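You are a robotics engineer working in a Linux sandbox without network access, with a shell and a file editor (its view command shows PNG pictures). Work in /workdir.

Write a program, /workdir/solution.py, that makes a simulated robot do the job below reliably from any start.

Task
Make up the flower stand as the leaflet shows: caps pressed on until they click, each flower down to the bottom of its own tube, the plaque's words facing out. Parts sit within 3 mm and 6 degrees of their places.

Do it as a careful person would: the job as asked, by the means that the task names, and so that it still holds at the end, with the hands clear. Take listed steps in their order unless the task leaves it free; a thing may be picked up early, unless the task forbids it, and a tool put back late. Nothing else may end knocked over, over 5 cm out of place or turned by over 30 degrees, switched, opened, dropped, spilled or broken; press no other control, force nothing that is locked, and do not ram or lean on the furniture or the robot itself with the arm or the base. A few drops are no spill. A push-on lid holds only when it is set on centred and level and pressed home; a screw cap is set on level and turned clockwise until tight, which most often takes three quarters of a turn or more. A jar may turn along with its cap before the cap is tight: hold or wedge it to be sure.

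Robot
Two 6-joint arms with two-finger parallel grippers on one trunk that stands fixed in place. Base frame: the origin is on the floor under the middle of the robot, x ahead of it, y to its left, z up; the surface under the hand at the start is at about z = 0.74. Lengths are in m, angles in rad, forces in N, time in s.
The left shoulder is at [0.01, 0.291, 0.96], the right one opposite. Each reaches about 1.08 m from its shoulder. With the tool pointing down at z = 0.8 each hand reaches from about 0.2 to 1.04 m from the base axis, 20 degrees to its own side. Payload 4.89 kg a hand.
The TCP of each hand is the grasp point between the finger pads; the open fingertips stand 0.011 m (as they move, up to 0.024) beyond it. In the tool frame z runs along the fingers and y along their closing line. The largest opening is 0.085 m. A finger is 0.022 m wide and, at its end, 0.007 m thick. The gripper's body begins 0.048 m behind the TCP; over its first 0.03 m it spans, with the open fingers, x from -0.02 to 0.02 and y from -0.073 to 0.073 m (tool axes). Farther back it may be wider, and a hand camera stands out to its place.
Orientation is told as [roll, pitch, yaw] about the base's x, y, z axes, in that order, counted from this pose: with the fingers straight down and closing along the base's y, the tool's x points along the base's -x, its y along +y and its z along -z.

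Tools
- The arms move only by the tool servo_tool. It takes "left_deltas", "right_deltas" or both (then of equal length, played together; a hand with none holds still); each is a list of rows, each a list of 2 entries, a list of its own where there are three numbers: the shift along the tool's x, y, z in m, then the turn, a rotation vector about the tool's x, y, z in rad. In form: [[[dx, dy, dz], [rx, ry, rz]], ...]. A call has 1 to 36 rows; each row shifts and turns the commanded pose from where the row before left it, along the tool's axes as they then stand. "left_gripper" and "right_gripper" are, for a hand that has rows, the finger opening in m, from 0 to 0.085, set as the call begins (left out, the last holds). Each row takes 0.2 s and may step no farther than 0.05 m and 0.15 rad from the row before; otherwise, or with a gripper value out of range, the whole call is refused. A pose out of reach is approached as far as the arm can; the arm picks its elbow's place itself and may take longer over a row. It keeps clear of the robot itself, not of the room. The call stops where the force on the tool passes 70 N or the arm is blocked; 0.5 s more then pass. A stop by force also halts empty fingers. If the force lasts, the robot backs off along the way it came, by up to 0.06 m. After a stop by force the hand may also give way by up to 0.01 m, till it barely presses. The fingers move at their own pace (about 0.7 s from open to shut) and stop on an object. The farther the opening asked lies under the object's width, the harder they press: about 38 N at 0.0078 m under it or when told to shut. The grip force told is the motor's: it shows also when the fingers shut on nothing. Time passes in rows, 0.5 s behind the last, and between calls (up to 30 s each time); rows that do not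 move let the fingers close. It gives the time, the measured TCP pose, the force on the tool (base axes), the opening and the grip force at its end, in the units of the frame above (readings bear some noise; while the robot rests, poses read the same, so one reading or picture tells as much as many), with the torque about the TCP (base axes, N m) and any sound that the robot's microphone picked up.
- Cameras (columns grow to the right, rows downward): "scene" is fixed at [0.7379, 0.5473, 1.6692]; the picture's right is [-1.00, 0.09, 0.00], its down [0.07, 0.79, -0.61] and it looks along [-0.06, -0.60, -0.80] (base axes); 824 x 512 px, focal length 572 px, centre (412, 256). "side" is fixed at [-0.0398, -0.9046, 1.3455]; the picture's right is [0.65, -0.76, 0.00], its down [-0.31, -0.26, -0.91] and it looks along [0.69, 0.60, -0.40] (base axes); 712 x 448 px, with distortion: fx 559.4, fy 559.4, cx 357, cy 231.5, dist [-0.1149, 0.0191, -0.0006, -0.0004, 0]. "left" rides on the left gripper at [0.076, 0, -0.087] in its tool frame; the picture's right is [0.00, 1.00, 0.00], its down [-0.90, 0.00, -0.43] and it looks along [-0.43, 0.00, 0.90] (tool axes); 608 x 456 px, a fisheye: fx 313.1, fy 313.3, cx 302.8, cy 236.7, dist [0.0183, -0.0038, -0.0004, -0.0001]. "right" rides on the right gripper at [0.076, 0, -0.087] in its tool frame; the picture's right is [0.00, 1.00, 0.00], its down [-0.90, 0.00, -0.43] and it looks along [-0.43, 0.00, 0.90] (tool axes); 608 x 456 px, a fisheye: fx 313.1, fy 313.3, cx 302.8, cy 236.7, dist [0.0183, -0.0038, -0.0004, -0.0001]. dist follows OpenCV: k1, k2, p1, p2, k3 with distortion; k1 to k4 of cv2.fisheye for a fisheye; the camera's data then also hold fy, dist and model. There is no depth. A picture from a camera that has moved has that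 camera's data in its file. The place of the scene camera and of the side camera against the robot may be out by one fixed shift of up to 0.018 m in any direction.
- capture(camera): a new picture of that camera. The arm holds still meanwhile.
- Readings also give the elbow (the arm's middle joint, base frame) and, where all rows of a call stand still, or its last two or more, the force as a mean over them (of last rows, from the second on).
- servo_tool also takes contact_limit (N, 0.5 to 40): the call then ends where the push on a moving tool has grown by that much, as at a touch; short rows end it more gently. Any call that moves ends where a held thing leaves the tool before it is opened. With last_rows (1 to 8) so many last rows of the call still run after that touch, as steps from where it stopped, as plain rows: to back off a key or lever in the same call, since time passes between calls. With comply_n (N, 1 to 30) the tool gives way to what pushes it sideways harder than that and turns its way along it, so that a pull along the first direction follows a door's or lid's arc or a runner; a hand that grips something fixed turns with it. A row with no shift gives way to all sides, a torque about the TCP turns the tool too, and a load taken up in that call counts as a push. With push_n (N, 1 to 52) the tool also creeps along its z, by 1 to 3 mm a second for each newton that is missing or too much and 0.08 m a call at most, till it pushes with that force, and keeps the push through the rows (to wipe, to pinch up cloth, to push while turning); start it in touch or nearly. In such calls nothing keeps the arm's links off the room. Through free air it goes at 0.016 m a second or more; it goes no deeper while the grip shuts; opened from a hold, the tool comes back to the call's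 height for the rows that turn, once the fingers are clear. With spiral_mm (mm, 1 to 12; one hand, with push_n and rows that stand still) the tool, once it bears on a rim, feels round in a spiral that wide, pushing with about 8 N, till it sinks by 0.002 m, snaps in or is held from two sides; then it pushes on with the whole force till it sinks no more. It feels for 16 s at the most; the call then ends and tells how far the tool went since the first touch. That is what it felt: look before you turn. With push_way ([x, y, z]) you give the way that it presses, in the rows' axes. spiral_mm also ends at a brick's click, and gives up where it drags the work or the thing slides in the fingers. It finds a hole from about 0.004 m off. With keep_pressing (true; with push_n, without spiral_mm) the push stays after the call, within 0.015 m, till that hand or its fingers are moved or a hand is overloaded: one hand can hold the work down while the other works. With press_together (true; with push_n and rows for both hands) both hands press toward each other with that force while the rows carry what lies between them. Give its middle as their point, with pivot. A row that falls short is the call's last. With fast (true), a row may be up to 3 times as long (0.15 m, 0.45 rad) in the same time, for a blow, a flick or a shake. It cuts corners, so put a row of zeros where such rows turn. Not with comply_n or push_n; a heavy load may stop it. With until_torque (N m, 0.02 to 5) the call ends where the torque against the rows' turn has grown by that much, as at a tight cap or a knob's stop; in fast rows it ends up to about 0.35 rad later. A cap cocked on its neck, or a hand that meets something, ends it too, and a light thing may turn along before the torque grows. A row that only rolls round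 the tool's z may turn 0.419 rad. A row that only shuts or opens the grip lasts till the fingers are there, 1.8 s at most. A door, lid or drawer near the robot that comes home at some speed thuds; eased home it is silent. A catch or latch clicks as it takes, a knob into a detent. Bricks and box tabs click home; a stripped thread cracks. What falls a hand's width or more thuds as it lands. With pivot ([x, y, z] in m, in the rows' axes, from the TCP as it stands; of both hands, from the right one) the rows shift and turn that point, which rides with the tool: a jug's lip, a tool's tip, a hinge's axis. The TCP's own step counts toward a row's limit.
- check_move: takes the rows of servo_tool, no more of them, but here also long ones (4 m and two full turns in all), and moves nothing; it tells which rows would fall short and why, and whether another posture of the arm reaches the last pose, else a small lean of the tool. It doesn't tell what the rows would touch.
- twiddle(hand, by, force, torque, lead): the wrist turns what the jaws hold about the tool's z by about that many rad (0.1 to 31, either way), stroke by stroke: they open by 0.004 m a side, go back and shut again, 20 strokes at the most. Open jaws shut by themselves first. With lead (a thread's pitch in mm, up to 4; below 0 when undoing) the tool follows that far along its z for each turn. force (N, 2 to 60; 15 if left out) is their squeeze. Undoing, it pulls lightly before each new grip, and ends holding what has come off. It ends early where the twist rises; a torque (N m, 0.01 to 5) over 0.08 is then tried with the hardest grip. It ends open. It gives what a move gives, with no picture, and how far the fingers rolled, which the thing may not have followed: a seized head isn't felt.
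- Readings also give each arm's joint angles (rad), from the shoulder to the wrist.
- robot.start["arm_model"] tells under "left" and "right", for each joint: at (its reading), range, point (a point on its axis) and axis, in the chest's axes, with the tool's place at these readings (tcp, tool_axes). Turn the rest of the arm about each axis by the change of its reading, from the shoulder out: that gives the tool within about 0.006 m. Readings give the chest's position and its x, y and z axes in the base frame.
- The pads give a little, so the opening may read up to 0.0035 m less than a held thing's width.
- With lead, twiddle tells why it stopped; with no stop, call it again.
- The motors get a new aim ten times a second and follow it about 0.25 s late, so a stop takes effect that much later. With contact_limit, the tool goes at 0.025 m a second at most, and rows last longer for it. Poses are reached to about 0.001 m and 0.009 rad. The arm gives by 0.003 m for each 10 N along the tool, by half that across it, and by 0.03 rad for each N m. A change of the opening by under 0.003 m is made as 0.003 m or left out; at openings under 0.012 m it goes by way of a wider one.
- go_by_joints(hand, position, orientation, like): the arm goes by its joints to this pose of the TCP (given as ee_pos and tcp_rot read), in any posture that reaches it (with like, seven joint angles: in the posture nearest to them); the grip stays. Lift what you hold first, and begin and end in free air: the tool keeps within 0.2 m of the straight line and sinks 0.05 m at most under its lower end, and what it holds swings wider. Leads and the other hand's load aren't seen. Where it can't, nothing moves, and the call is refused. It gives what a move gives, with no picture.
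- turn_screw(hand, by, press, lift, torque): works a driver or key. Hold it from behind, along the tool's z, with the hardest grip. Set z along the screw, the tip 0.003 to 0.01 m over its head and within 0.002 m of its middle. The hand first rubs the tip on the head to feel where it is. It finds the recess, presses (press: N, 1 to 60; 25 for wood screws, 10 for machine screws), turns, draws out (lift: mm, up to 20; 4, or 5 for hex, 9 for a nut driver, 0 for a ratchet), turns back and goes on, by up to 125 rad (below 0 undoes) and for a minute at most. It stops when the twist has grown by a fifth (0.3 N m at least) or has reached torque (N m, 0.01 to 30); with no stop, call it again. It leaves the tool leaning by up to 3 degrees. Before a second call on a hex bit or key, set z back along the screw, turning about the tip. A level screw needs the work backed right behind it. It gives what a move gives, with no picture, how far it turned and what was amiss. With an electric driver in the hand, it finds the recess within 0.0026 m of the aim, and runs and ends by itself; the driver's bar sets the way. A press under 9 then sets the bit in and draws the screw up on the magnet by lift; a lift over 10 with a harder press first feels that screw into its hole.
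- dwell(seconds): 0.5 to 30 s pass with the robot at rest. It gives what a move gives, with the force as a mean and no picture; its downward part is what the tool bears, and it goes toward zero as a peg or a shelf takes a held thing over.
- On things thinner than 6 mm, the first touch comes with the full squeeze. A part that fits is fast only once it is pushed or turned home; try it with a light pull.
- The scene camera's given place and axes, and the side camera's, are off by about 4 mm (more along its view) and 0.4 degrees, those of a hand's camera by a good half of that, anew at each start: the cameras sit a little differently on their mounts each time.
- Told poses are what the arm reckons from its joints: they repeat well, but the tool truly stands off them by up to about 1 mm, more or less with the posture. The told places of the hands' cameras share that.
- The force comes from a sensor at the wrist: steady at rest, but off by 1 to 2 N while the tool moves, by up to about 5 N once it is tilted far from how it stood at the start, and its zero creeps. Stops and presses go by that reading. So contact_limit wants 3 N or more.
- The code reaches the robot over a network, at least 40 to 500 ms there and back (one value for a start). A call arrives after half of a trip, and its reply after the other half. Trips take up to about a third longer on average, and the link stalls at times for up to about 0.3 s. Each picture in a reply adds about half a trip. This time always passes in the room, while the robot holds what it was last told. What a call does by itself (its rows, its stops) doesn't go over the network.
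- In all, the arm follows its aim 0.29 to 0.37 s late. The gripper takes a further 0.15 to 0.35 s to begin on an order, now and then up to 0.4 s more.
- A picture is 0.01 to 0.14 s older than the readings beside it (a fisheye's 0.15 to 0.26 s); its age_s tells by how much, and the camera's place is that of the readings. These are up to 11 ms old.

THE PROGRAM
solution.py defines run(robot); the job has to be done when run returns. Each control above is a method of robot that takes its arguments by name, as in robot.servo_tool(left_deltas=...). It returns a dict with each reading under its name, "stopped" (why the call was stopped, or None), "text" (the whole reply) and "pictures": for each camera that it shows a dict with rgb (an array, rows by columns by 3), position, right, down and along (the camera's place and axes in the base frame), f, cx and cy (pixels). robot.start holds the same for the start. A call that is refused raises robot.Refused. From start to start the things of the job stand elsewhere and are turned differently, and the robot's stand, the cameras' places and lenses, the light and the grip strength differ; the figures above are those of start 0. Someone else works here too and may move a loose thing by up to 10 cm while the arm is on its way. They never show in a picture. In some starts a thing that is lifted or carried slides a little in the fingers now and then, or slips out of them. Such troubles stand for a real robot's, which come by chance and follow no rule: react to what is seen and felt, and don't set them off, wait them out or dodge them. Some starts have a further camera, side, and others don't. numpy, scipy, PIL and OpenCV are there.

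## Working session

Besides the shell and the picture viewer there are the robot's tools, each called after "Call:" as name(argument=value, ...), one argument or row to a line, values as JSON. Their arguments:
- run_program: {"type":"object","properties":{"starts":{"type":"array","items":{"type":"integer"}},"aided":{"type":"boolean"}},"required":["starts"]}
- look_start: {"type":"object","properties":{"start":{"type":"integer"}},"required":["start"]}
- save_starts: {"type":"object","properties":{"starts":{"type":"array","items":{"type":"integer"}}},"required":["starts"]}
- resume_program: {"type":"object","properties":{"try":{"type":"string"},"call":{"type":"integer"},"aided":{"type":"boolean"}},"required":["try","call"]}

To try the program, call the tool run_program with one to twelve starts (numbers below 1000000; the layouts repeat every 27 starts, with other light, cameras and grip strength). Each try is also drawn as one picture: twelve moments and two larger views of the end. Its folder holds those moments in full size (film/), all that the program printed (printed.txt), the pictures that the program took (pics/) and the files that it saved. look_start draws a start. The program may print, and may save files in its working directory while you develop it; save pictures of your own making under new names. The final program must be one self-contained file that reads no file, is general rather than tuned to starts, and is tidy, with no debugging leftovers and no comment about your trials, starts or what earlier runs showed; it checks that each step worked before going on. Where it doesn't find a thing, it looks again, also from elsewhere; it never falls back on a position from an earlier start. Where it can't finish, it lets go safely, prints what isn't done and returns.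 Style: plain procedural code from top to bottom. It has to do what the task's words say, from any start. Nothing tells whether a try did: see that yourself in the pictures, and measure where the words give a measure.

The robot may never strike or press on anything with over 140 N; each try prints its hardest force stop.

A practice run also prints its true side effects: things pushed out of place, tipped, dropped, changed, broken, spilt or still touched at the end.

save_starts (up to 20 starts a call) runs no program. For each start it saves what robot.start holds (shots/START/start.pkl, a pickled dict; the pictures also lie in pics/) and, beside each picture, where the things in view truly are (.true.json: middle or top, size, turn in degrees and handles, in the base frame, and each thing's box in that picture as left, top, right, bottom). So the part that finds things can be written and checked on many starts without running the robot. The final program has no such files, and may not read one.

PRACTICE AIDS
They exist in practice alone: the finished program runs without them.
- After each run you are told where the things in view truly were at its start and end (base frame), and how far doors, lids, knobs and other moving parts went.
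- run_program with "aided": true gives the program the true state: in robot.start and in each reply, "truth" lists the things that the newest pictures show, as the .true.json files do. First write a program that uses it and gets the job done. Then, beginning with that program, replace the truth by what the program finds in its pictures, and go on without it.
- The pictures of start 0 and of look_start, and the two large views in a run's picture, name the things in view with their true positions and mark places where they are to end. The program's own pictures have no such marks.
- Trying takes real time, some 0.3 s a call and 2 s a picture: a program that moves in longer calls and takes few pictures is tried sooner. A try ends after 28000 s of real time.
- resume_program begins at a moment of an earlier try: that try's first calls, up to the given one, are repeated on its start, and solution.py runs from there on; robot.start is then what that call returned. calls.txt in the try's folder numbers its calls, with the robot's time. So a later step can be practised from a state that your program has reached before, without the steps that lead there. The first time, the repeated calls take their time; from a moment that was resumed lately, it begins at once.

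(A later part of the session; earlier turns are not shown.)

```bash
cd /workdir && cat src/d_survey.py src/e_motion.py
```

```text
# ------------------------------------------------------------------ what stands where

CELL = 0.005
CORNER = np.array([0.2, -0.85, TABLE + CELL / 2])
CELLS = (210, 330, 42)
VOTED = ('paper', 'slate', 'walnut', 'warm', 'glass', 'rubber', 'stem', *FLOWERS)
LEAFLET_SLOPE = 0.515
LEAST_MERIT = {'base': 0.1, 'leaflet': 0.1, 'tube': 0.15, 'post': 0.3, 'holder': 0.3, **dict.fromkeys(FLOWERS, 0.4)}


def cells_round(centre, radius):
    """A slice of the survey's grid round a place, and the places of its cells."""
    low = np.clip((np.asarray(centre[:2]) - radius - CORNER[:2]) // CELL, 0, np.subtract(CELLS[:2], 1)).astype(int)
    high = np.clip((np.asarray(centre[:2]) + radius - CORNER[:2]) // CELL + 1, low + 1, CELLS[:2]).astype(int)
    cut = np.s_[low[0]:high[0], low[1]:high[1], 0:CELLS[2]]
    return cut, (np.moveaxis(np.mgrid[cut], 0, -1) * CELL + CORNER).astype(np.float32)


def carve(view, radius):
    """Marks the cells that this view shows to be empty: a colour tells how high its thing can be at the most."""
    ceiling = np.full(view['colours'].shape, 255, np.uint8)
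    for colour, millimetres in (('warm', 62), ('grey', 0), ('table', 0)):
        ceiling[colour_mask(view, colour) > 0] = millimetres
    ceiling = cv2.dilate(cv2.medianBlur(ceiling, 3), np.ones((5, 5)))
    cut, cells = cells_round(camera_pose(view)[:3, 3], radius)
    uv = project(view, cells)
    S['empty'][cut] |= 255 - sample(255 - ceiling, uv, False) < (cells[..., 2] - TABLE) * 1000
    return cut, cells, uv


def tally(views):
    """For each cell and colour, the share of the views that show the colour there. Listed things hide what is behind them."""
    S['empty'] = np.zeros(CELLS, bool)
    seen, votes = np.zeros(CELLS, np.uint8), {colour: np.zeros(CELLS, np.uint8) for colour in VOTED}
    for view in views:
        cut, cells, uv = carve(view, 0.45)
        eye, rays = camera_pose(view)[:3, 3], coarse_rays(view)[0]
        depth = first_hit(eye, eye + rays.reshape(-1, 3), solids_of(S['things'])).reshape(rays.shape[:2]).astype(np.float32)
        thick = cv2.dilate(colour_mask(view, 'stem'), np.ones((3, 3))) * np.uint16(BIT['stem'])
        colours = sample(view['colours'] | thick, uv, False)
        colours *= norm(cells - eye.astype(np.float32)) < sample(depth, (uv - 1.5) / 4, False) + 0.005
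        seen[cut] += colours & BIT['usable'] > 0
        for colour in VOTED:
            votes[colour][cut] += colours & BIT[colour] > 0
    weight, doubt = np.float32(seen > 1) / (seen + 1), np.where(S['empty'], np.float32(0.3), np.float32(1))
    S['votes'] = {colour: count * weight * (1 if colour in ('paper', 'slate', 'stem') else doubt) for colour, count in votes.items()}
    S['seen'] = seen


def votes_at(colour, points):
    return ndimage.map_coordinates(S['votes'][colour], np.moveaxis((points - CORNER) / CELL, -1, 0), order=1, mode='nearest')


def forget(kind, T, margin=0.006):
    """Takes a part that is accounted for out of the votes."""
    cut, cells = cells_round(T[:3, 3], 0.26)
    votes = S['votes'][SHAPES[kind]['colour']][cut]
    live = votes > 0
    votes[live] *= box_distance(apply(inv(T), cells[live]), SHAPES[kind]['boxes']) > margin


def pattern(kind):
    """Points of a part where its colour is to be, and where not, with their weights. The first of them mark its bulk."""
    model, dice = SHAPES[kind], np.random.default_rng(0)
    boxes, colour = model['boxes'], model['colour']
    low, high = boxes[:, 0].min(0), boxes[:, 1].max(0)
    if kind in FLOWERS:
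        stem = np.linspace(0.004, boxes[1, 1, 2], 30)[:, None] * UP
        aside = stem + 0.014 * np.tile([EX, EY, -EX, -EY, unit(EX + EY)], (6, 1))
        bloom = boxes[2].mean(0) + dice.uniform(-0.3, 0.3, (20, 3)) * (boxes[2, 1] - boxes[2, 0])
        return [(kind, bloom, 1.0), ('stem', stem, 1.0), ('stem', aside, -1.0)]
    if kind == 'leaflet':
        (rest, height), = resting_poses(kind)
        foot = dice.uniform((-0.24, -0.1, CELL / 2), (0.24, 0.02, CELL / 2), (400, 3))
        covered = (np.abs(foot[:, 0]) < 0.21) & (foot[:, 1] > -0.07)
        foot = apply(inv(shift(z=height) @ rest), foot)
        return [(colour, foot[covered], 1.0), (colour, foot[~covered], -1.0)]
    inside = dice.permutation(box_points(boxes, 0.004 if norm(high - low) < 0.2 else 0.008, False))[:90]
    around = dice.uniform(low - 0.014, high + 0.014, (3000, 3))
    return [(colour, inside, 1.0), (colour, around[box_distance(around, boxes) > 0.006][:150], -0.8)]


def resting_poses(kind):
    """The ways in which a part may rest: each a turn, and the heights of its origin over the table."""
    side, edge, level = turn(y=np.pi / 2), turn(x=np.pi / 2), np.eye(4)
    ways = {'base': [(level, 0.024)], 'holder': [(level, 0.032)], 'leaflet': [(turn(x=-LEAFLET_SLOPE), 0.139)],
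            'rail': [(level, 0.006), (edge, 0.024)], 'post': [(level, 0.0405), (side, 0.009), (edge, 0.024)],
            'plaque': [(edge, 0.0015)], 'tube': [(level, 0.0655), (level, 0.0575), (side, 0.0125)], 'cap': [(level, 0.007), (side, 0.0155)]}
    return ways.get(kind, [])


def search(kind, rest, height, dice):
    """The pose at which the votes fit a part best, and how well: near one way of resting, or with none anywhere."""
    terms, askew = pattern(kind), rest is None
    votes, pivot = S['votes'][terms[0][0]], terms[0][1].mean(0)
    if not askew:
        level = int(np.clip((height + rest[2, :3] @ pivot) / CELL, 0, 12))
        votes = votes[:, :, level:level + 1]
    votes = ndimage.uniform_filter(votes, 3) if askew else votes
    cells = np.argwhere(votes > max(0.15, (0.7 if askew else 0.4) * votes.max()))
    if not len(cells):
        return 0.0, None
    count = 20000 if askew else 3000
    spots = cells[dice.integers(len(cells), size=count)] * CELL + CORNER
    if askew:
        turns = Rotation.from_quat(dice.normal(size=(count, 4))).as_matrix()
    else:
        turns = Rotation.from_euler('z', dice.uniform(0, 6.3, count)).as_matrix() @ rest[:3, :3]
        spots[:, 2] = TABLE + height + rest[2, :3] @ pivot
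    size = np.ptp(SHAPES[kind]['skin'], axis=0).max()
    for spread in np.geomspace(0.012, 0.0015, 12):
        score = sum(weight * votes_at(colour, np.einsum('nij,kj->nki', turns, points - pivot) + spots[:, None]).mean(1)
                    for colour, points, weight in terms)
        order = np.argsort(-score)[:30]
        best = score[order[0]], frame(spots[order[0]], turns[order[0], :, 2], turns[order[0], :, 1]) @ shift(*-pivot)
        order = np.tile(order, 20)
        noise = dice.normal(0, spread, (len(order), 6)) * [1, 1, askew, askew / size, askew / size, 1.5 / size]
        noise[:30] = 0
        spots, turns = spots[order] + noise[:, :3], Rotation.from_rotvec(noise[:, 3:]).as_matrix() @ turns[order]
    return best


def nearest_views(views, place, count=5):
    """The nearest of the views that show a place."""
    screens = solids_of(loose('leaflet'))
    views = [view for view in views if shows(view, 'usable', place) and not hidden(camera_pose(view)[:3, 3], place[None], screens)]
    return sorted(views, key=lambda view: norm(camera_pose(view)[:3, 3] - place))[:count]


def freedom(kind, distance, turning):
    """How far a fit may move a part. Heavy things stay level, and a round part is not turned about its own axis."""
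    if kind in ('base', 'holder'):
        return [distance, distance, 0.0003, 0.0005, 0.0005, turning]
    return [distance] * 3 + [turning, turning, 1e-6 if SHAPES[kind]['barrel'] else turning]


def hole_brightness(base, views):
    """How bright the pictures are where a base at this pose would have its holes."""
    points = apply(base, [(x + dx, ROW + dy, 0) for x in SOCKETS for dx in (-0.004, 0.004) for dy in (0.004, 0.008)])
    return np.mean([sample(view['light'], project(view, points)).mean() for view in views])


def solids_of(things):
    return [(thing['T'], SHAPES[thing['kind']]['boxes']) for thing in things if thing['kind'] not in ('tube', 'backdrop')]


def find(kind, views):
    """The likeliest pose of a part that is not yet accounted for, or None."""
    dice, best = np.random.default_rng(0), (LEAST_MERIT.get(kind, 0.2), None)
    anywhere = [] if kind in ('base', 'holder', 'leaflet') else [(None, None)] * 2
    for rest, height in resting_poses(kind) + anywhere:
        if rest is None and best[0] > 2 * LEAST_MERIT.get(kind, 0.2):
            break
        score, T = search(kind, rest, height, dice)
        near = nearest_views(views, apply(T, SHAPES[kind]['boxes'][0].mean(0))) if score > 0.08 else []
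        if near:
            if kind == 'base':
                T = min((T, T @ turn(z=np.pi)), key=lambda B: hole_brightness(B, near))
            T, support = fit(kind, T, near, freedom(kind, 0.005, 0.1), (10, 6, 4), (2, 1.5), solids_of(S['things']))
            merit = score * support * (0.85 if rest is None else 1)
            S.setdefault('dbg', []).append((kind, rest is None, round(float(score), 2), round(support, 2), T))
            best = max(best, (merit, T), key=lambda item: item[0])
    return best[1]


def level_frame(kind, T):
    """The pose, for a round part turned about its own axis so that its y is level."""
    if not SHAPES[kind]['barrel']:
        return T
    return frame(T[:3, 3], T[:3, 2], np.cross(UP, T[:3, 2]) if abs(T[2, 2]) < 0.95 else EY)


def account_for(kind, T, slot=None):
    """Enters a thing in the list; from now on its model stands for it among the obstacles."""
    thing = dict(kind=kind, T=level_frame(kind, T), slot=slot)
    S['things'].append(thing)
    forget(kind, T)
    cut, cells = cells_round(T[:3, 3], 0.26)
    footprint = cKDTree(apply(T, SHAPES[kind]['skin'])[:, :2])
    S['empty'][cut] |= (footprint.query(cells[:, :, 0, :2], distance_upper_bound=0.009)[0] < 1)[..., None]
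    return thing


def loose(kind):
    return [thing for thing in S['things'] if thing['kind'] == kind and thing['slot'] is None]


def in_slot(slot):
    return next((thing for thing in S['things'] if thing['slot'] == slot), None)


def base_pose():
    return loose('base')[0]['T']


def seat(slot):
    return base_pose() @ shift(*SLOTS[slot][1])


def drop_from_list(thing):
    S['things'] = [other for other in S['things'] if other is not thing]


# ------------------------------------------------------------------ moving

def reading(hand, name):
    return S['reading'][hand + '_' + name]


def measured(hand):
    T = shift(*reading(hand, 'ee_pos'))
    T[:3, :3] = Rotation.from_euler('xyz', reading(hand, 'tcp_rot')).as_matrix()
    return T @ DOWNWARD


def opening(hand):
    return min(WIDE, max(0.0, reading(hand, 'gripper_width')))


def steps(A, B, step=0.045, turning=0.13):
    D = inv(A) @ B
    move = np.r_[D[:3, 3], rotvec(D)]
    count = max(1, math.ceil(max(norm(move[:3]) / step, norm(move[3:]) / turning) - 1e-6))
    return [A @ small(move * k / count) for k in range(1, count + 1)]


def sweep(hand, A, B):
    """Poses from A to B that turn the wrist the way round that stays within its range."""
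    first, last = arm_solution(hand, A)[0][5], arm_solution(hand, B)[0][5]
    distance, lean = norm(B[:3, 3] - A[:3, 3]), rotvec(swing(A[:3, 2], B[:3, 2]))
    count = max(1, math.ceil(max(distance / 0.04, (norm(lean) + abs(last - first) + 2.5 * distance) / 0.14)))
    path = [A]
    for share in np.arange(1, count + 1) / count:
        T = placed(turn(*lean * share) @ A, A[:3, 3] + (B[:3, 3] - A[:3, 3]) * share)
        T = T @ turn(z=wrap(first + (last - first) * share - arm_solution(hand, T)[0][5]))
        path += steps(path[-1], T, 0.048, 0.145)
    return path[1:]


def play(paths, grips=None, **options):
    """Moves the hands along their paths. Tells whether a touch that was asked for ended the move."""
    length = max(len(path) for path in paths.values())
    for first in range(0, length, 36):
        call, before = {}, dict(S['aim'])
        for hand, path in paths.items():
            call[hand + '_deltas'] = []
            for k in range(first, min(first + 36, length)):
                goal = path[min(k, len(path) - 1)]
                D = inv(S['aim'][hand]) @ goal
                call[hand + '_deltas'].append([D[:3, 3].tolist(), rotvec(D).tolist()])
                S['aim'][hand] = goal
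            if grips and hand in grips:
                call[hand + '_gripper'] = float(grips[hand])
        try:
            S['reading'] = S['robot'].servo_tool(**call, **options)
        except S['robot'].Refused as refusal:
            S['aim'] = before
            raise Trouble('a move was refused: %s' % refusal)
        stopped = S['reading']['stopped'] or ''
        S['clicked'] |= any(sound in S['reading']['text'].partition('heard')[2] for sound in ('snap', 'click'))
        if 'as much as was asked' in stopped:
            for hand in paths:
                way = unit(S['aim'][hand][:3, 3] - before[hand][:3, 3])
                S['aim'][hand] = shift(*way * (way @ (measured(hand) - before[hand])[:3, 3])) @ before[hand]
            return True
        if 'spiral_mm' in options and 'left the tool' not in stopped:
            S['aim'].update({hand: measured(hand) if stopped else placed(before[hand], measured(hand)[:3, 3]) for hand in paths})
        elif stopped:
            S['aim'].update({hand: measured(hand) for hand in paths})
            raise Trouble(stopped.split(';')[0])
    return False


def move(hand, path):
    """Follows a path through free air, and makes up for what the hand misses its end by."""
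    goal = path[-1]
    for _ in range(3):
        play({hand: path + [goal]})
        distance, twist = apart(goal, measured(hand))
        if distance < 0.003 and twist < 0.014:
            return
        print('  short', round(distance * 1000, 1), round(twist * 1000), reading(hand, 'force'))
        if norm(reading(hand, 'force')) > 9:
            raise Trouble('the %s hand met something' % hand)
        S['aim'][hand] = measured(hand)
        path = steps(S['aim'][hand], goal, 0.02)
    if distance > 0.02 or twist > 0.1:
        raise Trouble('the %s hand fell short of its aim' % hand)


def straight(hand, T, step=0.045):
    move(hand, steps(S['aim'][hand], T, step))


def feel(hand, way, limit, step=0.004):
    """Moves by the vector way until the push has grown by limit; tells whether it did."""
    return play({hand: steps(S['aim'][hand], shift(*way) @ S['aim'][hand], step)}, contact_limit=limit)


def set_grip(hand, width):
    play({hand: [S['aim'][hand]]}, {hand: width})


def open_wide(hand):
    if not S['held'][hand] and opening(hand) < WIDE - 0.005:
        set_grip(hand, WIDE)


def settle(hand, T, spots, tolerance):
    """Goes to T, and again until the tool's points spots are within tolerance of their places sideways."""
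    path = steps(S['aim'][hand], T, 0.02)
    for _ in range(8):
        play({hand: path + [T]})
        if norm(reading(hand, 'force')) > 9 or apart(T, measured(hand))[0] > 0.006:
            S['aim'][hand] = measured(hand)
            raise Trouble('the %s hand met something' % hand)
        miss = norm((apply(T, spots) - apply(measured(hand), spots))[..., :2]).max()
        if miss < tolerance:
            return
        D = inv(T) @ measured(hand)
        S['aim'][hand] = T @ small(np.r_[D[:3, 3], rotvec(D)] * (0.25 if miss < 0.0008 else 0.8))
        path = [shift(0.002, 0.002, 0.002) @ T @ turn(0.013, 0.013, 0.013), T]
    if miss > 0.003:
        raise Trouble('the %s hand fell short of its aim' % hand)


# ------------------------------------------------------------------ keeping clear

def gather_obstacles(leave_out=None):
    """Collects points on all that stands on the table."""
    height = np.logical_and.accumulate(~S['empty'] & (S['seen'] > 1), axis=2).sum(2)
    level = np.arange(CELLS[2])
    skin = (level < height[..., None]) & (level >= ndimage.minimum_filter(height, 3)[..., None] - 1)
    points = [np.argwhere(skin) * CELL + CORNER]
    points += [apply(thing['T'], SHAPES[thing['kind']]['skin']) for thing in S['things'] if thing is not leave_out]
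    S['obstacles'] = cKDTree(np.vstack(points))


def solid_gap(T, boxes):
    """The gap between posed boxes and the obstacles, up to 3 cm."""
    low, high = boxes[:, 0].min(0), boxes[:, 1].max(0)
    tree = S['obstacles']
    near = apply(inv(T), tree.data[tree.query_ball_point(apply(T, (low + high) / 2), norm(high - low) / 2 + 0.03)])
    near = near[((near > low - 0.03) & (near < high + 0.03)).all(1)]
    return min(0.03, box_distance(near, boxes).min()) if len(near) else 0.03


def room_to_grip(T):
    """The gap round a hand at T whose fingers open and shut."""
    return min(solid_gap(T, hand_boxes(width)) for width in (0.0, 0.04, WIDE))


def lowest(T, boxes):
    return T[2, 3] + (boxes * T[2, :3]).min(1).sum(1).min()


def robot_solids(hand, T):
    """The hand at a pose, and what it holds."""
    solids = [(T, hand_boxes(opening(hand)))]
    if S['held'][hand]:
        solids.append((T @ S['held'][hand]['in_hand'], SHAPES[S['held'][hand]['kind']]['boxes']))
    return solids


def arm_gap(hand, T):
    """The gap between the arm's links and the table or the things on it."""
    points = arm_points(hand, T)
    return min(S['obstacles'].query(points, distance_upper_bound=0.12)[0].min(), points[:, 2].min() - TABLE) - 0.075


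def arms_gap(hand, T):
    """The gap between this arm at T and the other arm as it stands."""
    other = OTHER[hand]
    mine, theirs = arm_points(hand, T), arm_points(other, S['aim'][other])
    gap = norm(mine[:, None] - theirs).min() - 0.15
    if norm(T[:3, 3] - S['aim'][other][:3, 3]) < 0.55:
        my_solids, their_solids = robot_solids(hand, T), robot_solids(other, S['aim'][other])
        skin = np.vstack([apply(P, box_points(boxes, 0.03)) for P, boxes in their_solids])
        for solids, points, radius in ((my_solids, theirs, 0.07), (their_solids, mine, 0.07), (my_solids, skin, 0.02)):
            gap = min([gap] + [box_distance(apply(inv(P), points), boxes).min() - radius for P, boxes in solids])
    return gap


def room_gap(hand, T):
    """The gap between the arm at T, with its load, and all else but the other arm."""
    return min([arm_gap(hand, T)] + [min(solid_gap(P, boxes), lowest(P, boxes) - TABLE) for P, boxes in robot_solids(hand, T)])


def raised(hand, T, z):
    """The pose at height z or more, drawn back towards the shoulder as far as the arm's reach needs."""
    T = at_height(T, max(z, T[2, 3]))
    back = unit((np.array([0.06, 0.42 * SIDE[hand], 0.0]) - T[:3, 3]) * (1, 1, 0))
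    for _ in range(30):
        if arm_solution(hand, T)[1] > 0.015:
            break
        T = shift(*0.01 * back) @ T
    return T


def ways_out(hand, T):
    """Poses from which the hand may rise: where it is, drawn back along its fingers, or if it is free, moved aside."""
    away = unit((T - S['aim'][OTHER[hand]])[:3, 3] * (1, 1, 0))
    aside = (away + 0.2 * UP, -EX, EY, -EY) if room_gap(hand, T) > 0.001 else ()
    return [T, T @ shift(z=-0.08)] + [shift(*0.1 * way) @ T for way in aside]


def route(hand, B):
    """A clear path to B, or None: up, across and down, no higher than need be."""
    A, margin = S['aim'][hand], 0.015
    leaving, arriving = (min(room_gap(hand, T), margin) - 0.003 for T in (A, B))
    close = min(arms_gap(hand, A), 0.0) - 0.006
    verdicts = {}

    def leg(P, Q, least):
        key = P.tobytes() + Q.tobytes()
        if key not in verdicts:
            path = sweep(hand, P, Q) if apart(P, Q)[1] > 0.01 else steps(P, Q, 0.03)
            clear = all(ease(hand, T) > -0.1 and room_gap(hand, T) >= least and arms_gap(hand, T) >= close for T in path)
            verdicts[key] = path if clear else None
        return verdicts[key]

    floor = 0.93 if norm((A - B)[:2, 3]) > 0.2 else 0.0
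    heights = max(A[2, 3], B[2, 3], floor) + np.array([0.0, 0.03, 0.06, 0.1, 0.15, 0.2, 0.26])
    heights = [max(min(A[2, 3], B[2, 3]), floor), *heights[heights < 1.26]]
    for detour, start, end, z in itertools.product((0.0, 0.12), ways_out(hand, A), ways_out(hand, B), heights):
        high = [raised(hand, start, z), raised(hand, end, z)]
        if detour:
            high[1:1] = [shift(-detour, detour * SIDE[hand], 0) @ T for T in high]
        corners, path = [A, start, *high, end, B], []
        for P, Q, least in zip(corners, corners[1:], [leaving] * 2 + [margin - 0.003] * (len(high) - 1) + [arriving] * 2):
            part = leg(P, Q, least) if sum(apart(P, Q)) > 1e-5 else []
            if part is None:
                break
            path += part
        else:
            return path
    return None


def travel(hand, T):
    path = route(hand, T) if arms_gap(hand, T) > 0 else None
    if path is None:
        park(OTHER[hand])
        path = route(hand, T)
    if path is None:
        raise Trouble('no clear way for the %s hand' % hand)
    move(hand, path or [T])


def park(hand, other_too=True):
    """Takes a hand to its resting place, high on its own side; if need be the other hand goes first."""
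    T = tool_pose((0.36, 0.5 * SIDE[hand], 1.07))
    if apart(S['aim'][hand], T)[0] < 0.01:
        return
    path = route(hand, T)
    if path is None and other_too:
        park(OTHER[hand], False)
        path = route(hand, T)
    if path is None:
        feel(hand, (raised(hand, S['aim'][hand], S['aim'][hand][2, 3] + 0.06) - S['aim'][hand])[:3, 3], 8)
        path = route(hand, T)
    if path is None:
        raise Trouble('no clear way back for the %s hand' % hand)
    move(hand, path)
    open_wide(hand)


# ------------------------------------------------------------------ looking

def look(hand):
    """Takes a picture with a hand's camera."""
    picture = S['robot'].capture(camera=hand)['pictures'][hand]
    tool = frame(picture['position'], picture['along'], picture['down']) @ inv(MOUNT)
    S['offsets'][hand].append(measured(hand)[:3, 3] - tool[:3, 3])
    tool = shift(*np.mean(S['offsets'][hand], 0)) @ tool
    other = OTHER[hand]
    return make_view(hand, picture, tool, [(tool, hand_boxes(opening(hand))[:-1]), (measured(other), hand_boxes(opening(other)))])


def viewpoint(hand, target, rate, distances):
    """The best clear tool pose that has the target in the free part of the picture. rate(eye) gives an eye's cost."""
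    choices = []
    aside = MOUNT @ turn(x=0.15)
    for distance, rise, bearing in itertools.product(distances, (0.55, 0.75, 0.95, 1.15), np.arange(18) * np.pi / 9):
        sight = -np.array([math.cos(rise) * math.cos(bearing), math.cos(rise) * math.sin(bearing), math.sin(rise)])
        eye = target - distance * sight
        cost = rate(eye)
        for roll in np.arange(8) * np.pi / 4:
            T = frame(eye, sight, UP) @ turn(z=roll) @ inv(aside)
            lean = angle(T[:3, 2], -UP)
            if lean < 1.0:
                choices.append((cost + 0.3 * lean ** 2 + 0.03 * apart(T, S['aim'][hand])[1], T))
    for _, T in sorted(choices, key=lambda choice: choice[0]):
        if ease(hand, T) > 0.3 and arms_gap(hand, T) > 0.015 and room_gap(hand, T) > 0.018:
            path = route(hand, T)
            if path is not None:
                return path + [T]
    return None
```

```bash
cd /workdir && cat src/f_stock.py src/g_plan.py
```

```text
# ------------------------------------------------------------------ taking stock

def sweep_table():
    """Pictures of the whole table from both hands."""
    for hand in HANDS:
        if S['things']:
            park(hand)
        open_wide(hand)
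    spots = [(0.44, 0.47, 0.0), (0.65, 0.49, 0.0), (0.84, 0.48, 0.1), (0.81, 0.17, 0.1), (0.63, 0.16, 0.0), (0.44, 0.16, 0.0)]
    views = []
    for x, y, lean in spots:
        goals = {hand: tool_pose((x, y * SIDE[hand], 1.07), 0.0, lean) for hand in HANDS}
        play({hand: sweep(hand, S['aim'][hand], T) + [T] for hand, T in goals.items()})
        views += [look(hand) for hand in HANDS]
    return views


def words_seen(T, views):
    """How plainly the red words show on the plaque's front at this pose."""
    face = apply(T, box_points(np.array([box((0, -0.0015, 0), (0.056, 0, 0.02))]), 0.001))
    best = 0.0
    for view in views:
        sight = camera_pose(view)[:3, 3] - T[:3, 3]
        if -unit(sight) @ T[:3, 1] > 0.3 and shows(view, 'usable', face).all():
            red, green, blue = np.log(sample(view['light'], project(view, face)) + 0.01).T
            best = max(best, np.ptp(np.percentile(red + blue - 2 * green, (30, 95))))
    return best


def facing_front(T, views):
    """The plaque's pose, turned so that its front is the face with the words."""
    return max((T, T @ turn(z=np.pi)), key=lambda P: words_seen(P, views))


def locate_base(views, known):
    """The base's pose, or None: at its place among the known things if it is still there, else anywhere."""
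    for thing in known:
        near = nearest_views(views, thing['T'][:3, 3], 6) if thing['kind'] == 'base' else []
        if near:
            fitted = solids_of([other for other in known if other['slot'] is not None])
            T, support = fit('base', thing['T'], near, freedom('base', 0.003, 0.02), (), (6, 3, 2), fitted)
            if support > 0.55:
                return T
    return find('base', views)


def list_fixtures(views):
    """Lists the leaflet with what is behind it, the base, and the parts that are fitted to the base."""
    known = S['things']
    S['things'] = loose('leaflet')
    tally(views)
    leaflet = S['things'].pop()['T'] if S['things'] else find('leaflet', views)
    if leaflet is not None:
        account_for('leaflet', leaflet)
        account_for('backdrop', frame(apply(leaflet, (0, 0, -0.157)), UP, EX))
    base = locate_base(views, known)
    if base is None:
        S['things'] = known or S['things']
        gather_obstacles()
        raise Trouble('the base was not found')
    old = next((thing['T'] for thing in known if thing['kind'] == 'base'), base)
    account_for('base', base)
    for thing in known:
        if thing['slot'] is not None:
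            account_for(thing['kind'], base @ inv(old) @ thing['T'], thing['slot'])


def missing(kind):
    """How many parts of a kind are not on the list."""
    return sum(entry[0] == kind for entry in SLOTS) - sum(thing['kind'] == kind for thing in S['things'])


def take_stock(views):
    """Lists all that the views show."""
    list_fixtures(views)
    S['views'] = views
    for kind in PARTS:
        for _ in range(missing(kind)):
            T = find('holder', views) if kind == 'plaque' else None
            if T is not None:
                account_for('block', T)
            else:
                T = find(kind, views)
            if T is None:
                break
            account_for(kind, facing_front(T, views) if kind == 'plaque' else T)
    print('  missing', [kind for kind in PARTS if missing(kind)])
    gather_obstacles()


def views_of_base(hand):
    """Pictures of the base from nearby, with the wrist turned three ways."""
    views = []
    park(OTHER[hand])
    for yaw in (-1.6, 0.0, 1.6):
        poses = [tool_pose(base_pose()[:3, 3] + (-back, 0.02 * SIDE[hand], up), yaw)
                 for up in (0.16, 0.2, 0.26) for back in (0.0, 0.04, 0.08)]
        T = next((T for T in poses if ease(hand, T) > 0.2 and room_gap(hand, T) > 0.018), None)
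        if T is not None:
            travel(hand, T)
            views.append(look(hand))
    return views


def views_from_elsewhere(views):
    """Pictures of the places that the sweep shows badly: the far side of the table, behind the leaflet and round the base."""
    targets = [np.array([0.95, y, TABLE]) for y in (-0.55, -0.3, 0.3, 0.55)] + [apply(base_pose(), (0, y, -0.024)) for y in (-0.07, 0.07)]
    targets += [apply(thing['T'], (x, 0.1, 0)) for thing in loose('backdrop') for x in (-0.2, 0.2)]
    screens, more = solids_of(S['things']), []
    for target in sorted(targets * 2, key=lambda spot: (spot[1] > 0, abs(spot[1]))):
        sights = np.array([unit(camera_pose(view)[:3, 3] - target) for view in nearest_views(views + more, target, 8)] + [UP])

        def rate(eye):
            sight = eye - target
            return 3 * norm(sight) + 2 * (sights @ unit(sight)).max() + 9 * hidden(eye, target[None] + 0.02 * UP, screens)[0]

        hand = 'left' if target[1] > 0 else 'right'
        park(OTHER[hand])
        path = viewpoint(hand, target, rate, (0.26, 0.33))
        if path:
            move(hand, path)
            more.append(look(hand))
    return more


def survey():
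    """Looks the table over and lists what is on it. The first time, it also finds how the cameras sit."""
    views = sweep_table()
    if not S['calibrated']:
        list_fixtures(views)
        calibrate(views, base_pose())
        take_stock(views)
        views += views_of_base('left') + views_of_base('right')
        calibrate(views, base_pose())
        S['calibrated'] = True
    take_stock(views)
    if any(missing(kind) for kind in PARTS):
        take_stock(views + views_from_elsewhere(views))


def shift_stand(base):
    """Takes the base, and all that is fitted to it, to be at a new pose."""
    change = base @ inv(base_pose())
    for thing in S['things']:
        if thing['kind'] == 'base' or thing['slot'] is not None:
            thing['T'] = change @ thing['T']


def find_base_again(hand):
    """Looks for the base round its last place with one hand, while the other holds a part."""
    views = []
    for dx, dy in ((-0.08, -0.1), (0.04, -0.1), (0.04, 0.1), (-0.08, 0.1)):
        T = raised(hand, tool_pose(base_pose()[:3, 3] + (dx, dy, 0)), 1.06)
        path = route(hand, T) if arms_gap(hand, T) > 0 else None
        if path:
            move(hand, path)
            views.append(look(hand))
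    known = {key: S[key] for key in ('things', 'empty', 'seen')}
    S['things'] = loose('leaflet')
    tally(views)
    base = locate_base(views, known['things'])
    S.update(known)
    if base is None:
        raise Trouble('the base was not found')
    shift_stand(base)
    gather_obstacles()


# ------------------------------------------------------------------ choosing a hold

def pinch(kind, width):
    """The opening at which the fingers come to rest on a part; a cap gives."""
    return 0.018 if kind == 'cap' else width


def pinches(kind):
    """Where a part may be pinched: the closing direction, the width, the place, how far the fingertips pass it,
    the tool's angles to the part's axis in degrees, and a cost."""
    if kind in FLOWERS:
        stem, neck, _, width = FLOWERS[kind]
        ways = [(EY, 0.005, z * UP, 0.008, range(45, 160, 15), 0.2 + 3 * (stem - z)) for z in (0.02, 0.05, 0.08, 0.11)]
        for lean in range(50, 80, 5):
            slope, half = math.tan(math.radians(90 - lean)), 0.012 / math.sin(math.radians(lean))
            highest = min(neck - half - slope * width / 2 - 0.003, stem - half - 0.001)
            ways += [(EY, 0.005, (highest - back) * UP, 0.008, [lean], 0.0) for back in (0.0, 0.012, 0.026)]
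        return ways
    return {'post': [(EX, 0.018, 0.014 * UP, 0.012, range(-90, 91, 15), 0.0), (EY, 0.048, 0.012 * UP, 0.012, range(-90, 91, 15), 0.15)],
            'plaque': [(EY, 0.003, 0.015 * UP, 0.011, range(-30, 31, 10), 0.0)],
            'rail': [(EY, 0.048, x * EX, 0.0045, range(-30, 31, 10), 8 * x) for x in (0.0, 0.031, 0.062)],
            'tube': [(EY, 0.025, 0.044 * UP, 0.011, range(-60, 61, 15), 0.0), (EY, 0.025, 0.02 * UP, 0.008, range(45, 140, 15), 0.2),
                     (EY, 0.025, -0.02 * UP, 0.008, range(45, 140, 15), 0.2)],
            'cap': [(EY, 0.031, 0 * UP, 0.0055, range(-180, 180, 15), 0.0)]}[kind]


def holds(kind):
    """Ways to hold a part: the tool's pose in the part's frame, the width between the fingers, and a cost."""
    out = []
    for (closing, width, place, depth, leans, cost), side in itertools.product(pinches(kind), (1, -1)):
        palm = hand_boxes(width)[[2, 3, 6, 7, 8, 9, 10]]
        for lean in np.radians(leans):
            G = frame(place, -turn(*closing * lean)[:3, 2], side * closing) @ shift(z=depth - fingertip(pinch(kind, width)))
            if box_distance(apply(inv(G), SHAPES[kind]['skin']), palm).min() > 0.0015:
                out.append((G, width, cost))
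    return out


def between_pads(thing, T, width):
    """Whether the pads, short of their rims, would close on the thing with the tool at T."""
    tip = fingertip(pinch(thing['kind'], width))
    space = np.array([[(-0.009, -width / 2 - 0.001, tip - 0.03), (0.009, width / 2 + 0.001, tip - 0.003)]])
    return box_distance(apply(inv(T) @ thing['T'], SHAPES[thing['kind']]['skin']), space).min() < 0


def ranked(hand, poses, steepest):
    """The poses that the arm reaches, each with a cost, the cheapest first."""
    out = []
    for T in poses[-poses[:, 2, 2] > math.cos(steepest)]:
        comfort = ease(hand, T)
        if comfort > 0.05:
            out.append((angle(T[:3, 2], -UP) ** 2 + 0.5 * (1 - comfort) ** 2 + 0.02 * abs(arm_solution(hand, T)[0][5]), T))
    return sorted(out, key=lambda item: item[0])


def clearest(hand, choices, openings, rise):
    """The best of the ranked poses once the room round the open fingers counts: cost, pose and opening."""
    best = (np.inf, None, None)
    for cost, T in choices:
        if cost >= best[0]:
            break
        if ease(hand, shift(z=rise) @ T) <= 0 or arm_gap(hand, T) < 0.002:
            continue
        for width in np.minimum(openings, WIDE):
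            boxes = hand_boxes(width)
            gap = min(solid_gap(T, boxes), lowest(T, boxes[8:]) - TABLE - 0.005)
            total = cost + 0.6 * max(0.0, 1 - gap / 0.012) ** 2 + 0.1 * (width < openings[0])
            if gap > 0.0015 and total < best[0] and all(solid_gap(shift(z=z) @ T, boxes) > 0.0015 for z in (rise / 2, rise)):
                best = (total, T, width)
    return best


def free_places(kind):
    """Poses in which a part may be laid down where the table is clear and in easy reach."""
    spots = np.array([(x, y, TABLE + 0.01) for x in np.arange(0.38, 0.8, 0.03) for y in np.arange(-0.5, 0.5, 0.03)])
    room = S['obstacles'].query(spots)[0]
    merit = np.minimum(room, 0.15) - 0.1 * np.abs(spots[:, 0] - 0.55) - 0.05 * np.abs(spots[:, 1])
    middle, poses = SHAPES[kind]['skin'].mean(0) * (kind not in FLOWERS) + 0.1 * UP * (kind in FLOWERS), []
    for _ in range(4):
        spot = spots[np.argmax(merit)]
        merit[norm(spots - spot) < 0.16] = -1
        for (rest, height), yaw in itertools.product(laying_poses(kind), np.arange(8) * np.pi / 4):
            T = turn(z=yaw) @ rest
            T = placed(T, np.r_[spot[:2] - apply(T, middle)[:2], TABLE + height])
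            if solid_gap(T, SHAPES[kind]['boxes']) > 0.015:
                poses.append(T)
    return np.array(poses).reshape(-1, 4, 4)


def laying_poses(kind):
    """The ways in which a part is laid down. A cap that is let go on its rim, well tilted, drops the right way up."""
    if kind in FLOWERS:
        _, neck, length, width = FLOWERS[kind]
        return [(turn(y=np.pi / 2 - width / (neck + length)), 0.003)]
    if kind == 'cap':
        return [(np.eye(4), 0.007), (turn(y=0.7), 0.016)]
    return resting_poses(kind)[{'post': np.s_[:2], 'tube': np.s_[1:]}.get(kind, np.s_[:1])]


def shortfall(kind, G):
    """How far over its seat a part must be let go for the fingers to clear the cap; a flower slides down the rest."""
    return max(0.0, FLOWER_DEPTH + 0.003 - lowest(G, hand_boxes(0.005)[[0, 4]])) if kind in FLOWERS else 0.0


def puts_for(hand, kind, G, slot, places):
    """The ranked tool poses that bring a part, held by G, into its slot, or else to one of the places."""
    alike = np.array(SHAPES[kind]['alike'])
    if slot is None:
        return ranked(hand, (places[:, None] @ alike @ G).reshape(-1, 4, 4), 1.25 if kind == 'cap' else 1.0)
    short = shortfall(kind, G)
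    puts = ranked(hand, shift(z=short) @ seat(slot) @ alike @ G, 0.6 if kind == 'cap' else 1.4)
    return [(cost + 25 * short, T) for cost, T in puts if short < 0.055]


def best_put(hand, kind, puts, width, slot):
    if slot is None:
        puts = [(cost, T) for cost, T in puts if lowest(T, hand_boxes(pinch(kind, width))[[0, 4]]) > TABLE - 0.003]
    return clearest(hand, puts, [width + 0.012], 0.03 if slot is None else SLOTS[slot][2] + 0.02)[:2]


def plan_move(thing, slot, hands=HANDS):
    """The best hand and hold for taking a thing into a slot, or with no slot to a free place; None if there is none."""
    kind, alike = thing['kind'], np.array(SHAPES[thing['kind']]['alike'])
    gather_obstacles()
    places = free_places(kind) if slot is None else None
    gather_obstacles(thing)
    options = []
    for G, width, cost in holds(kind):
        tips = hand_boxes(pinch(kind, width))[[0, 4]]
        poses = [shift(z=max(0.0, TABLE + 0.0015 - lowest(T, tips))) @ T for T in thing['T'] @ alike @ G if T[2, 2] < -0.3]
        poses = np.array([T for T in poses if between_pads(thing, T, width)]).reshape(-1, 4, 4)
        for hand in hands:
            picks = ranked(hand, poses, 1.2)
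            puts = puts_for(hand, kind, G, slot, places) if picks else []
            if puts:
                options.append((cost + picks[0][0] + puts[0][0], cost, hand, width, picks, puts))
    best = None
    for bound, cost, hand, width, picks, puts in sorted(options, key=lambda option: option[0]):
        if best and bound >= best['cost']:
            break
        pick_cost, pick, wide = clearest(hand, picks, [width + 0.024, width + 0.014], 0.05)
        cost += pick_cost + (best_put(hand, kind, puts, width, slot)[0] if pick is not None else 0.0)
        if cost < (best['cost'] if best else np.inf):
            best = dict(cost=cost, hand=hand, pick=pick, width=width, opening=wide)
    gather_obstacles()
    return best


def plan_put(hand, slot):
    """The tool pose that brings the held part into a slot, or with no slot to a free place; None if there is none."""
    kind, in_hand, width = (S['held'][hand][key] for key in ('kind', 'in_hand', 'width'))
    puts = puts_for(hand, kind, inv(in_hand), slot, free_places(kind) if slot is None else None)
    return best_put(hand, kind, puts, width, slot)[1]
```

```bash
cd /workdir && sed -n 1,300p src/h_handle.py
```

```text
# ------------------------------------------------------------------ picking up and putting down

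def inspect(hand, thing, pick):
    """Looks at a thing from three places over the pick pose and fits its pose anew."""
    kind, views = thing['kind'], []
    for sideways in ((0.06, 0.04), (-0.06, -0.04), (0.0,)):
        poses = [raised(hand, shift(*way * distance + pick[:3, 1] * y) @ pick, 0.0)
                 for way in (UP, -pick[:3, 2]) for distance in (0.07, 0.1, 0.14) for y in sideways]
        T = next((T for T in poses if ease(hand, T) > 0 and min(room_gap(hand, T), room_to_grip(T)) > 0.012), None)
        if T is not None:
            travel(hand, T)
            open_wide(hand)
            views.append(look(hand))
    if not views:
        raise Trouble('no room to look at the %s' % kind)
    others = solids_of([other for other in S['things'] if other is not thing])
    rough = () if kind in ('plaque', 'tube') else (10, 5)
    T, support = fit(kind, thing['T'], views, freedom(kind, 0.002, 0.03), rough, (4, 2.5, 1.5), others)
    print('  look', kind, round(support, 2), (np.array(apart(T, thing['T'])) * 1000).round(1))
    if support < 0.4 or apart(T, thing['T'])[0] > 0.02:
        raise Trouble('the %s is not where it was seen' % kind)
    thing['T'] = facing_front(T, S['views'] + views) if kind == 'plaque' else level_frame(kind, T)
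    for view in views:
        carve(view, 0.18)


def grip_is_right(hand, kind, width):
    """Whether the fingers have come to rest on a part of this width."""
    over = opening(hand) - pinch(kind, width)
    if kind in FLOWERS:
        return -0.0025 < over < 0.002 and reading(hand, 'gripper_force') > 2
    return -0.004 < over < (0.016 if kind == 'cap' else 0.003) and opening(hand) > 0.001


def still_held(hand):
    held = S['held'][hand]
    return bool(held) and grip_is_right(hand, held['kind'], held['width'])


def squared(kind, in_hand):
    """A part's pose in the tool's frame once the pads have turned and centred it between them."""
    closing = in_hand[1, :3]
    face = unit(closing * (1, 1, 0)) if SHAPES[kind]['barrel'] else np.round(closing)
    spot = apply(inv(in_hand), (0, 0, 0.015))
    spot = spot * UP if SHAPES[kind]['barrel'] else spot - face * (spot @ face)
    in_hand = shift(*apply(in_hand, spot) * (1, 0, 1)) @ swing(in_hand[:3, :3] @ face, EY) @ placed(in_hand, np.zeros(3)) @ shift(*-spot)
    return frame(in_hand[:3, 3], in_hand[:3, 2], EY) if SHAPES[kind]['barrel'] else in_hand


def close_on(hand, kind, width):
    """Closes the fingers on a part; tells whether they have it."""
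    if kind not in FLOWERS:
        set_grip(hand, 0.0)
        return grip_is_right(hand, kind, width)
    for stage in STEM_GRIP:
        if reading(hand, 'gripper_force') > 3 and opening(hand) > 0.0065:
            return False
        set_grip(hand, stage)
    play({hand: [S['aim'][hand]] * 2})
    return grip_is_right(hand, kind, width)


def headroom(hand):
    """How far the held part may rise, up to 5 cm, before it would meet the leaflet."""
    skin = apply(part_pose(hand), SHAPES[S['held'][hand]['kind']]['skin'])
    clear = [z for z in np.arange(0.01, 0.051, 0.005)
             if all(box_distance(apply(inv(T), skin + z * UP), boxes).min() > 0.003 for T, boxes in solids_of(loose('leaflet')))]
    return max(clear, default=0.01)


def pick_up(thing, plan, slot):
    """Looks at a thing closely, takes it and lifts it. Gives the hand."""
    kind, hand = thing['kind'], plan['hand']
    park(OTHER[hand])
    inspect(hand, thing, plan['pick'])
    plan = plan_move(thing, slot, [hand]) or plan_move(thing, None, [hand])
    if not plan:
        raise Trouble('no way to take hold of the %s' % kind)
    print('  plan', hand, round(plan['cost'], 2), plan['pick'][:3, 3].round(3), round(np.degrees(angle(plan['pick'][:3, 2], -UP))), round(plan['opening'], 3))
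    above = shift(z=0.04) @ plan['pick']
    if kind in FLOWERS:
        set_grip(hand, 0.0)  # from shut, the fingers go to small openings most exactly
    set_grip(hand, plan['opening'])
    travel(hand, above)
    settle(hand, above, np.zeros(3), 0.0008)
    if feel(hand, (plan['pick'][2, 3] - measured(hand)[2, 3]) * UP, 5, 0.005):
        play({hand: [shift(z=0.001) @ S['aim'][hand]]})
        if measured(hand)[2, 3] > plan['pick'][2, 3] + 0.004:
            straight(hand, above)
            raise Trouble('the fingers met something beside the %s' % kind)
    taken = close_on(hand, kind, plan['width'])
    print('  grip', round(opening(hand) * 1000, 1), reading(hand, 'gripper_force'))
    if not taken:
        set_grip(hand, plan['opening'])
        straight(hand, above)
        raise Trouble('the %s is not in the fingers' % kind)
    in_hand = squared(kind, inv(measured(hand)) @ thing['T'])
    S['held'][hand] = dict(kind=kind, in_hand=in_hand, as_taken=in_hand, width=plan['width'])
    drop_from_list(thing)
    gather_obstacles()
    if feel(hand, headroom(hand) * UP, 10, 0.005):
        let_go(hand)
        raise Trouble('the %s does not come free' % kind)
    if not still_held(hand):
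        raise Trouble('the %s has left the fingers' % kind)
    return hand


def holder():
    return next((hand for hand in HANDS if S['held'][hand]), None)


def part_pose(hand):
    return measured(hand) @ S['held'][hand]['in_hand']


def let_go(hand):
    """Opens the fingers a little and draws the hand back."""
    width = S['held'][hand]['width']
    S['held'][hand] = None
    set_grip(hand, min(WIDE, width + 0.012))
    straight(hand, S['aim'][hand] @ shift(z=-0.045), 0.012)


def put_down(hand):
    """Lays the held part down on a free piece of the table."""
    kind = S['held'][hand]['kind']
    put = plan_put(hand, None)
    if put is None:
        raise Trouble('no place to put the %s down' % kind)
    print('  put down', put[:3, 3].round(3), round(np.degrees(angle(put[:3, 2], -UP))))
    travel(hand, shift(z=0.03) @ put)
    feel(hand, -0.03 * UP, 3)
    T = part_pose(hand)
    let_go(hand)
    if kind == 'cap':
        T = shift(*T[:2, 3], TABLE + 0.007)
    account_for(kind, T)
    gather_obstacles()


def distance_from(thing, T, boxes):
    return box_distance(apply(inv(T) @ thing['T'], SHAPES[thing['kind']]['skin']), boxes).min()


def make_room(T, boxes, reach, spare):
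    """Sets aside the nearest loose part within reach of the posed boxes, but none of the kind spare. Tells whether it did."""
    things = [thing for kind in PARTS if kind not in ('tube', 'plaque', spare) for thing in loose(kind)]
    for thing in sorted(things, key=lambda thing: distance_from(thing, T, boxes)):
        plan = plan_move(thing, None) if distance_from(thing, T, boxes) < reach else None
        if plan:
            print('  aside', thing['kind'])
            put_down(pick_up(thing, plan, None))
            return True
    return False


def best_plan(kind, slot):
    """The loose part of a kind that is best taken next, with its plan; one that lies on the stand comes first."""
    plans = [(thing, plan) for thing in loose(kind) if (plan := plan_move(thing, slot))]
    return min(plans, key=lambda item: item[1]['cost'] - 9 * (distance_from(item[0], base_pose(), ENVELOPE) < 0.004), default=None)


def fetch(slot):
    """Takes a part for the slot in a hold that lets it go in. What is in the way, or lies badly, is laid down anew first."""
    kind, relaid = SLOTS[slot][0], False
    for _ in range(7):
        if not loose(kind):
            raise Trouble('no loose %s was found' % kind)
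        if make_room(base_pose(), ENVELOPE, 0.004, kind):
            continue
        goal, choice = slot, best_plan(kind, slot)
        if not choice:
            if relaid and make_room(base_pose(), ENVELOPE, 0.07, kind):
                continue
            goal, choice = None, best_plan(kind, None)
        if not choice:
            if any(make_room(thing['T'], SHAPES[kind]['boxes'], 0.06, kind) for thing in loose(kind)):
                continue
            raise Trouble('no way to take hold of the %s' % kind)
        doubtful = kind == 'cap' and choice[0]['T'][2, 3] > TABLE + 0.011
        hand = pick_up(*choice, goal)
        if not doubtful and plan_put(hand, slot) is not None:
            return hand
        put_down(hand)
        relaid = True
    raise Trouble('no hold was found that lets the %s go in' % kind)


# ------------------------------------------------------------------ measuring a part over its place

def mate_of(slot):
    """The fitted part that the part for this slot goes into, unless that is the base."""
    kind, place = SLOTS[slot][:2]
    wanted = {'tube': 'rail', 'cap': 'tube', **dict.fromkeys(FLOWERS, 'cap')}.get(kind)
    return next((in_slot(k) for k, entry in enumerate(SLOTS) if entry[0] == wanted and entry[1][0] in (place[0], 0)), None)


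def leading_end(kind):
    """The middle of the end that goes in first, in the frame of the part as it is to stand."""
    return SHAPES[kind]['boxes'][:, 0, 2].min() * UP


def nearest_alike(kind, goal, T):
    """Of the poses that look like goal, the one nearest to T."""
    if SHAPES[kind]['barrel']:
        return placed(swing(T[:3, 2], goal[:3, 2]) @ T, goal[:3, 3])
    return min((goal @ F for F in SHAPES[kind]['alike']), key=lambda G: apart(G, T)[1])


def standing(leave_out=None):
    return solids_of([thing for thing in S['things'] if thing['kind'] != 'base' and thing is not leave_out])


def views_on_base(part):
    """A picture from each hand, with its pose set right by what it shows of the base; none if the base has gone."""
    views, seen = [look(hand) for hand in HANDS], []
    for view in views:
        seen.append(fit('base', base_pose(), [view], [0.0015] * 3 + [0.002, 0.002, 0.01], (), (6, 3, 2, 1.5), standing() + part))
    print('  base', [(round(s, 2), (np.array(apart(T, base_pose())) * 1000).round(1).tolist()) for T, s in seen])
    best, support = max(seen, key=lambda item: item[1])
    if support < 0.5:
        return []
    if apart(best, base_pose())[0] > 0.002 or apart(best, base_pose())[1] > 0.008:
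        shift_stand(frame(np.r_[best[:2, 3], base_pose()[2, 3]], UP, best[:3, 1]))
    return [dict(view, tool=base_pose() @ inv(T) @ view['tool']) if support > 0.4 else view for view, (T, support) in zip(views, seen)]


def watch(hand, target, level, solids):
    """Brings a hand's camera to where it sees a place past the solids, looking as nearly along level as it can."""
    level = unit(level * (1, 1, 0))
    spots = target + 0.012 * np.array([UP, 2 * UP, UP + np.cross(level, UP), UP - np.cross(level, UP), 0.3 * UP])

    def rate(eye):
        sight = eye - target
        return (3 * norm(sight) + 1.5 * (1 - abs(unit(sight) @ level)) ** 2
                + hidden(eye, spots + 0.028 * unit(sight), solids).mean())

    path = viewpoint(hand, target, rate, (0.18, 0.22, 0.27, 0.33))
    if path is None:
        print('  no watcher')
    else:
        move(hand, path)
        if room_to_grip(path[-1]) > 0.012 and arms_gap(hand, path[-1]) > 0.04:
            open_wide(hand)


def bloom_offset(kind, T, views):
    """How much higher than in the pose T the pictures show a flower's head; None if they do not show it."""
    head = SHAPES[kind]['boxes'][2]
    points = box_points(head[None], 0.004, False)
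    points = apply(T, points[norm((points - head.mean(0)) / (head[1] - head[0])) < 0.52])
    views = [view for view in views if shows(view, 'usable', points).mean() > 0.8]
    heights = np.arange(-0.03, 0.12, 0.002)
    shares = sum(shows(view, kind, points + heights[:, None, None] * UP).mean(1) for view in views)
    if not views or shares.max() < 0.3 * len(views):
        return None
    print('  bloom', len(views), round(shares.max() / len(views), 2), round(1000 * heights[shares > 0.9 * shares.max()].mean(), 1))
    return heights[shares > 0.9 * shares.max()].mean()


def fit_in_hand(hand, views):
    """Fits the held part's pose to the views. The pads leave it free only to slide and to pivot between them."""
    held, tool = S['held'][hand], measured(hand)
    kind, closing = held['kind'], np.abs(held['in_hand'][1, :3]) > 0.7
    sigma = np.r_[np.where(closing, 0.001, 0.003), np.where(closing, 0.05, 0.008)]
    sigma[5] = 1e-6 if SHAPES[kind]['barrel'] else sigma[5]
    rough = () if kind in ('plaque', 'tube') else (14, 7)

    def fitted(in_hand):
        return fit(kind, tool @ in_hand, views, sigma, rough, (5, 3, 2, 1.5), standing())

    guess = tool @ held['in_hand']
    T, support = fitted(held['as_taken'])
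    slides = [shift(x, 0, z + 0.015) @ turn(y=pivot) @ shift(z=-0.015) for x, z, pivot in
              itertools.product((0, -0.006, 0.006), (0, 0.006, 0.012), (0, -0.1, 0.1, -0.2, 0.2))]
    for others, lead in ((slides[:1], 0.03), (slides, 0.08)):
        other, more = max((fitted(D @ held['in_hand']) for D in others), key=lambda item: item[1])
        if more > support + lead:
            T, support = other, more
        if support > 0.62:
            break
    print('  measure', round(support, 2), (inv(guess) @ T)[:3, 3].round(4) * 1000, rotvec(inv(guess) @ T).round(4) * 1000)
    if support < 0.3:
        raise Trouble('the %s does not show in the fingers' % kind)
    held['in_hand'] = inv(tool) @ T


def measure(hand, slot):
    """Looks with both cameras at the held part over its place. Updates how it sits in the hand; gives its goal."""
    kind, mate = SLOTS[slot][0], mate_of(slot)
    if not still_held(hand):
        raise Trouble('the %s has left the fingers' % kind)
    part = [(part_pose(hand), SHAPES[kind]['boxes'])]
    views = views_on_base(part)
    if not views:
        raise Trouble('the base is not where it was')
    goal = seat(slot)
```

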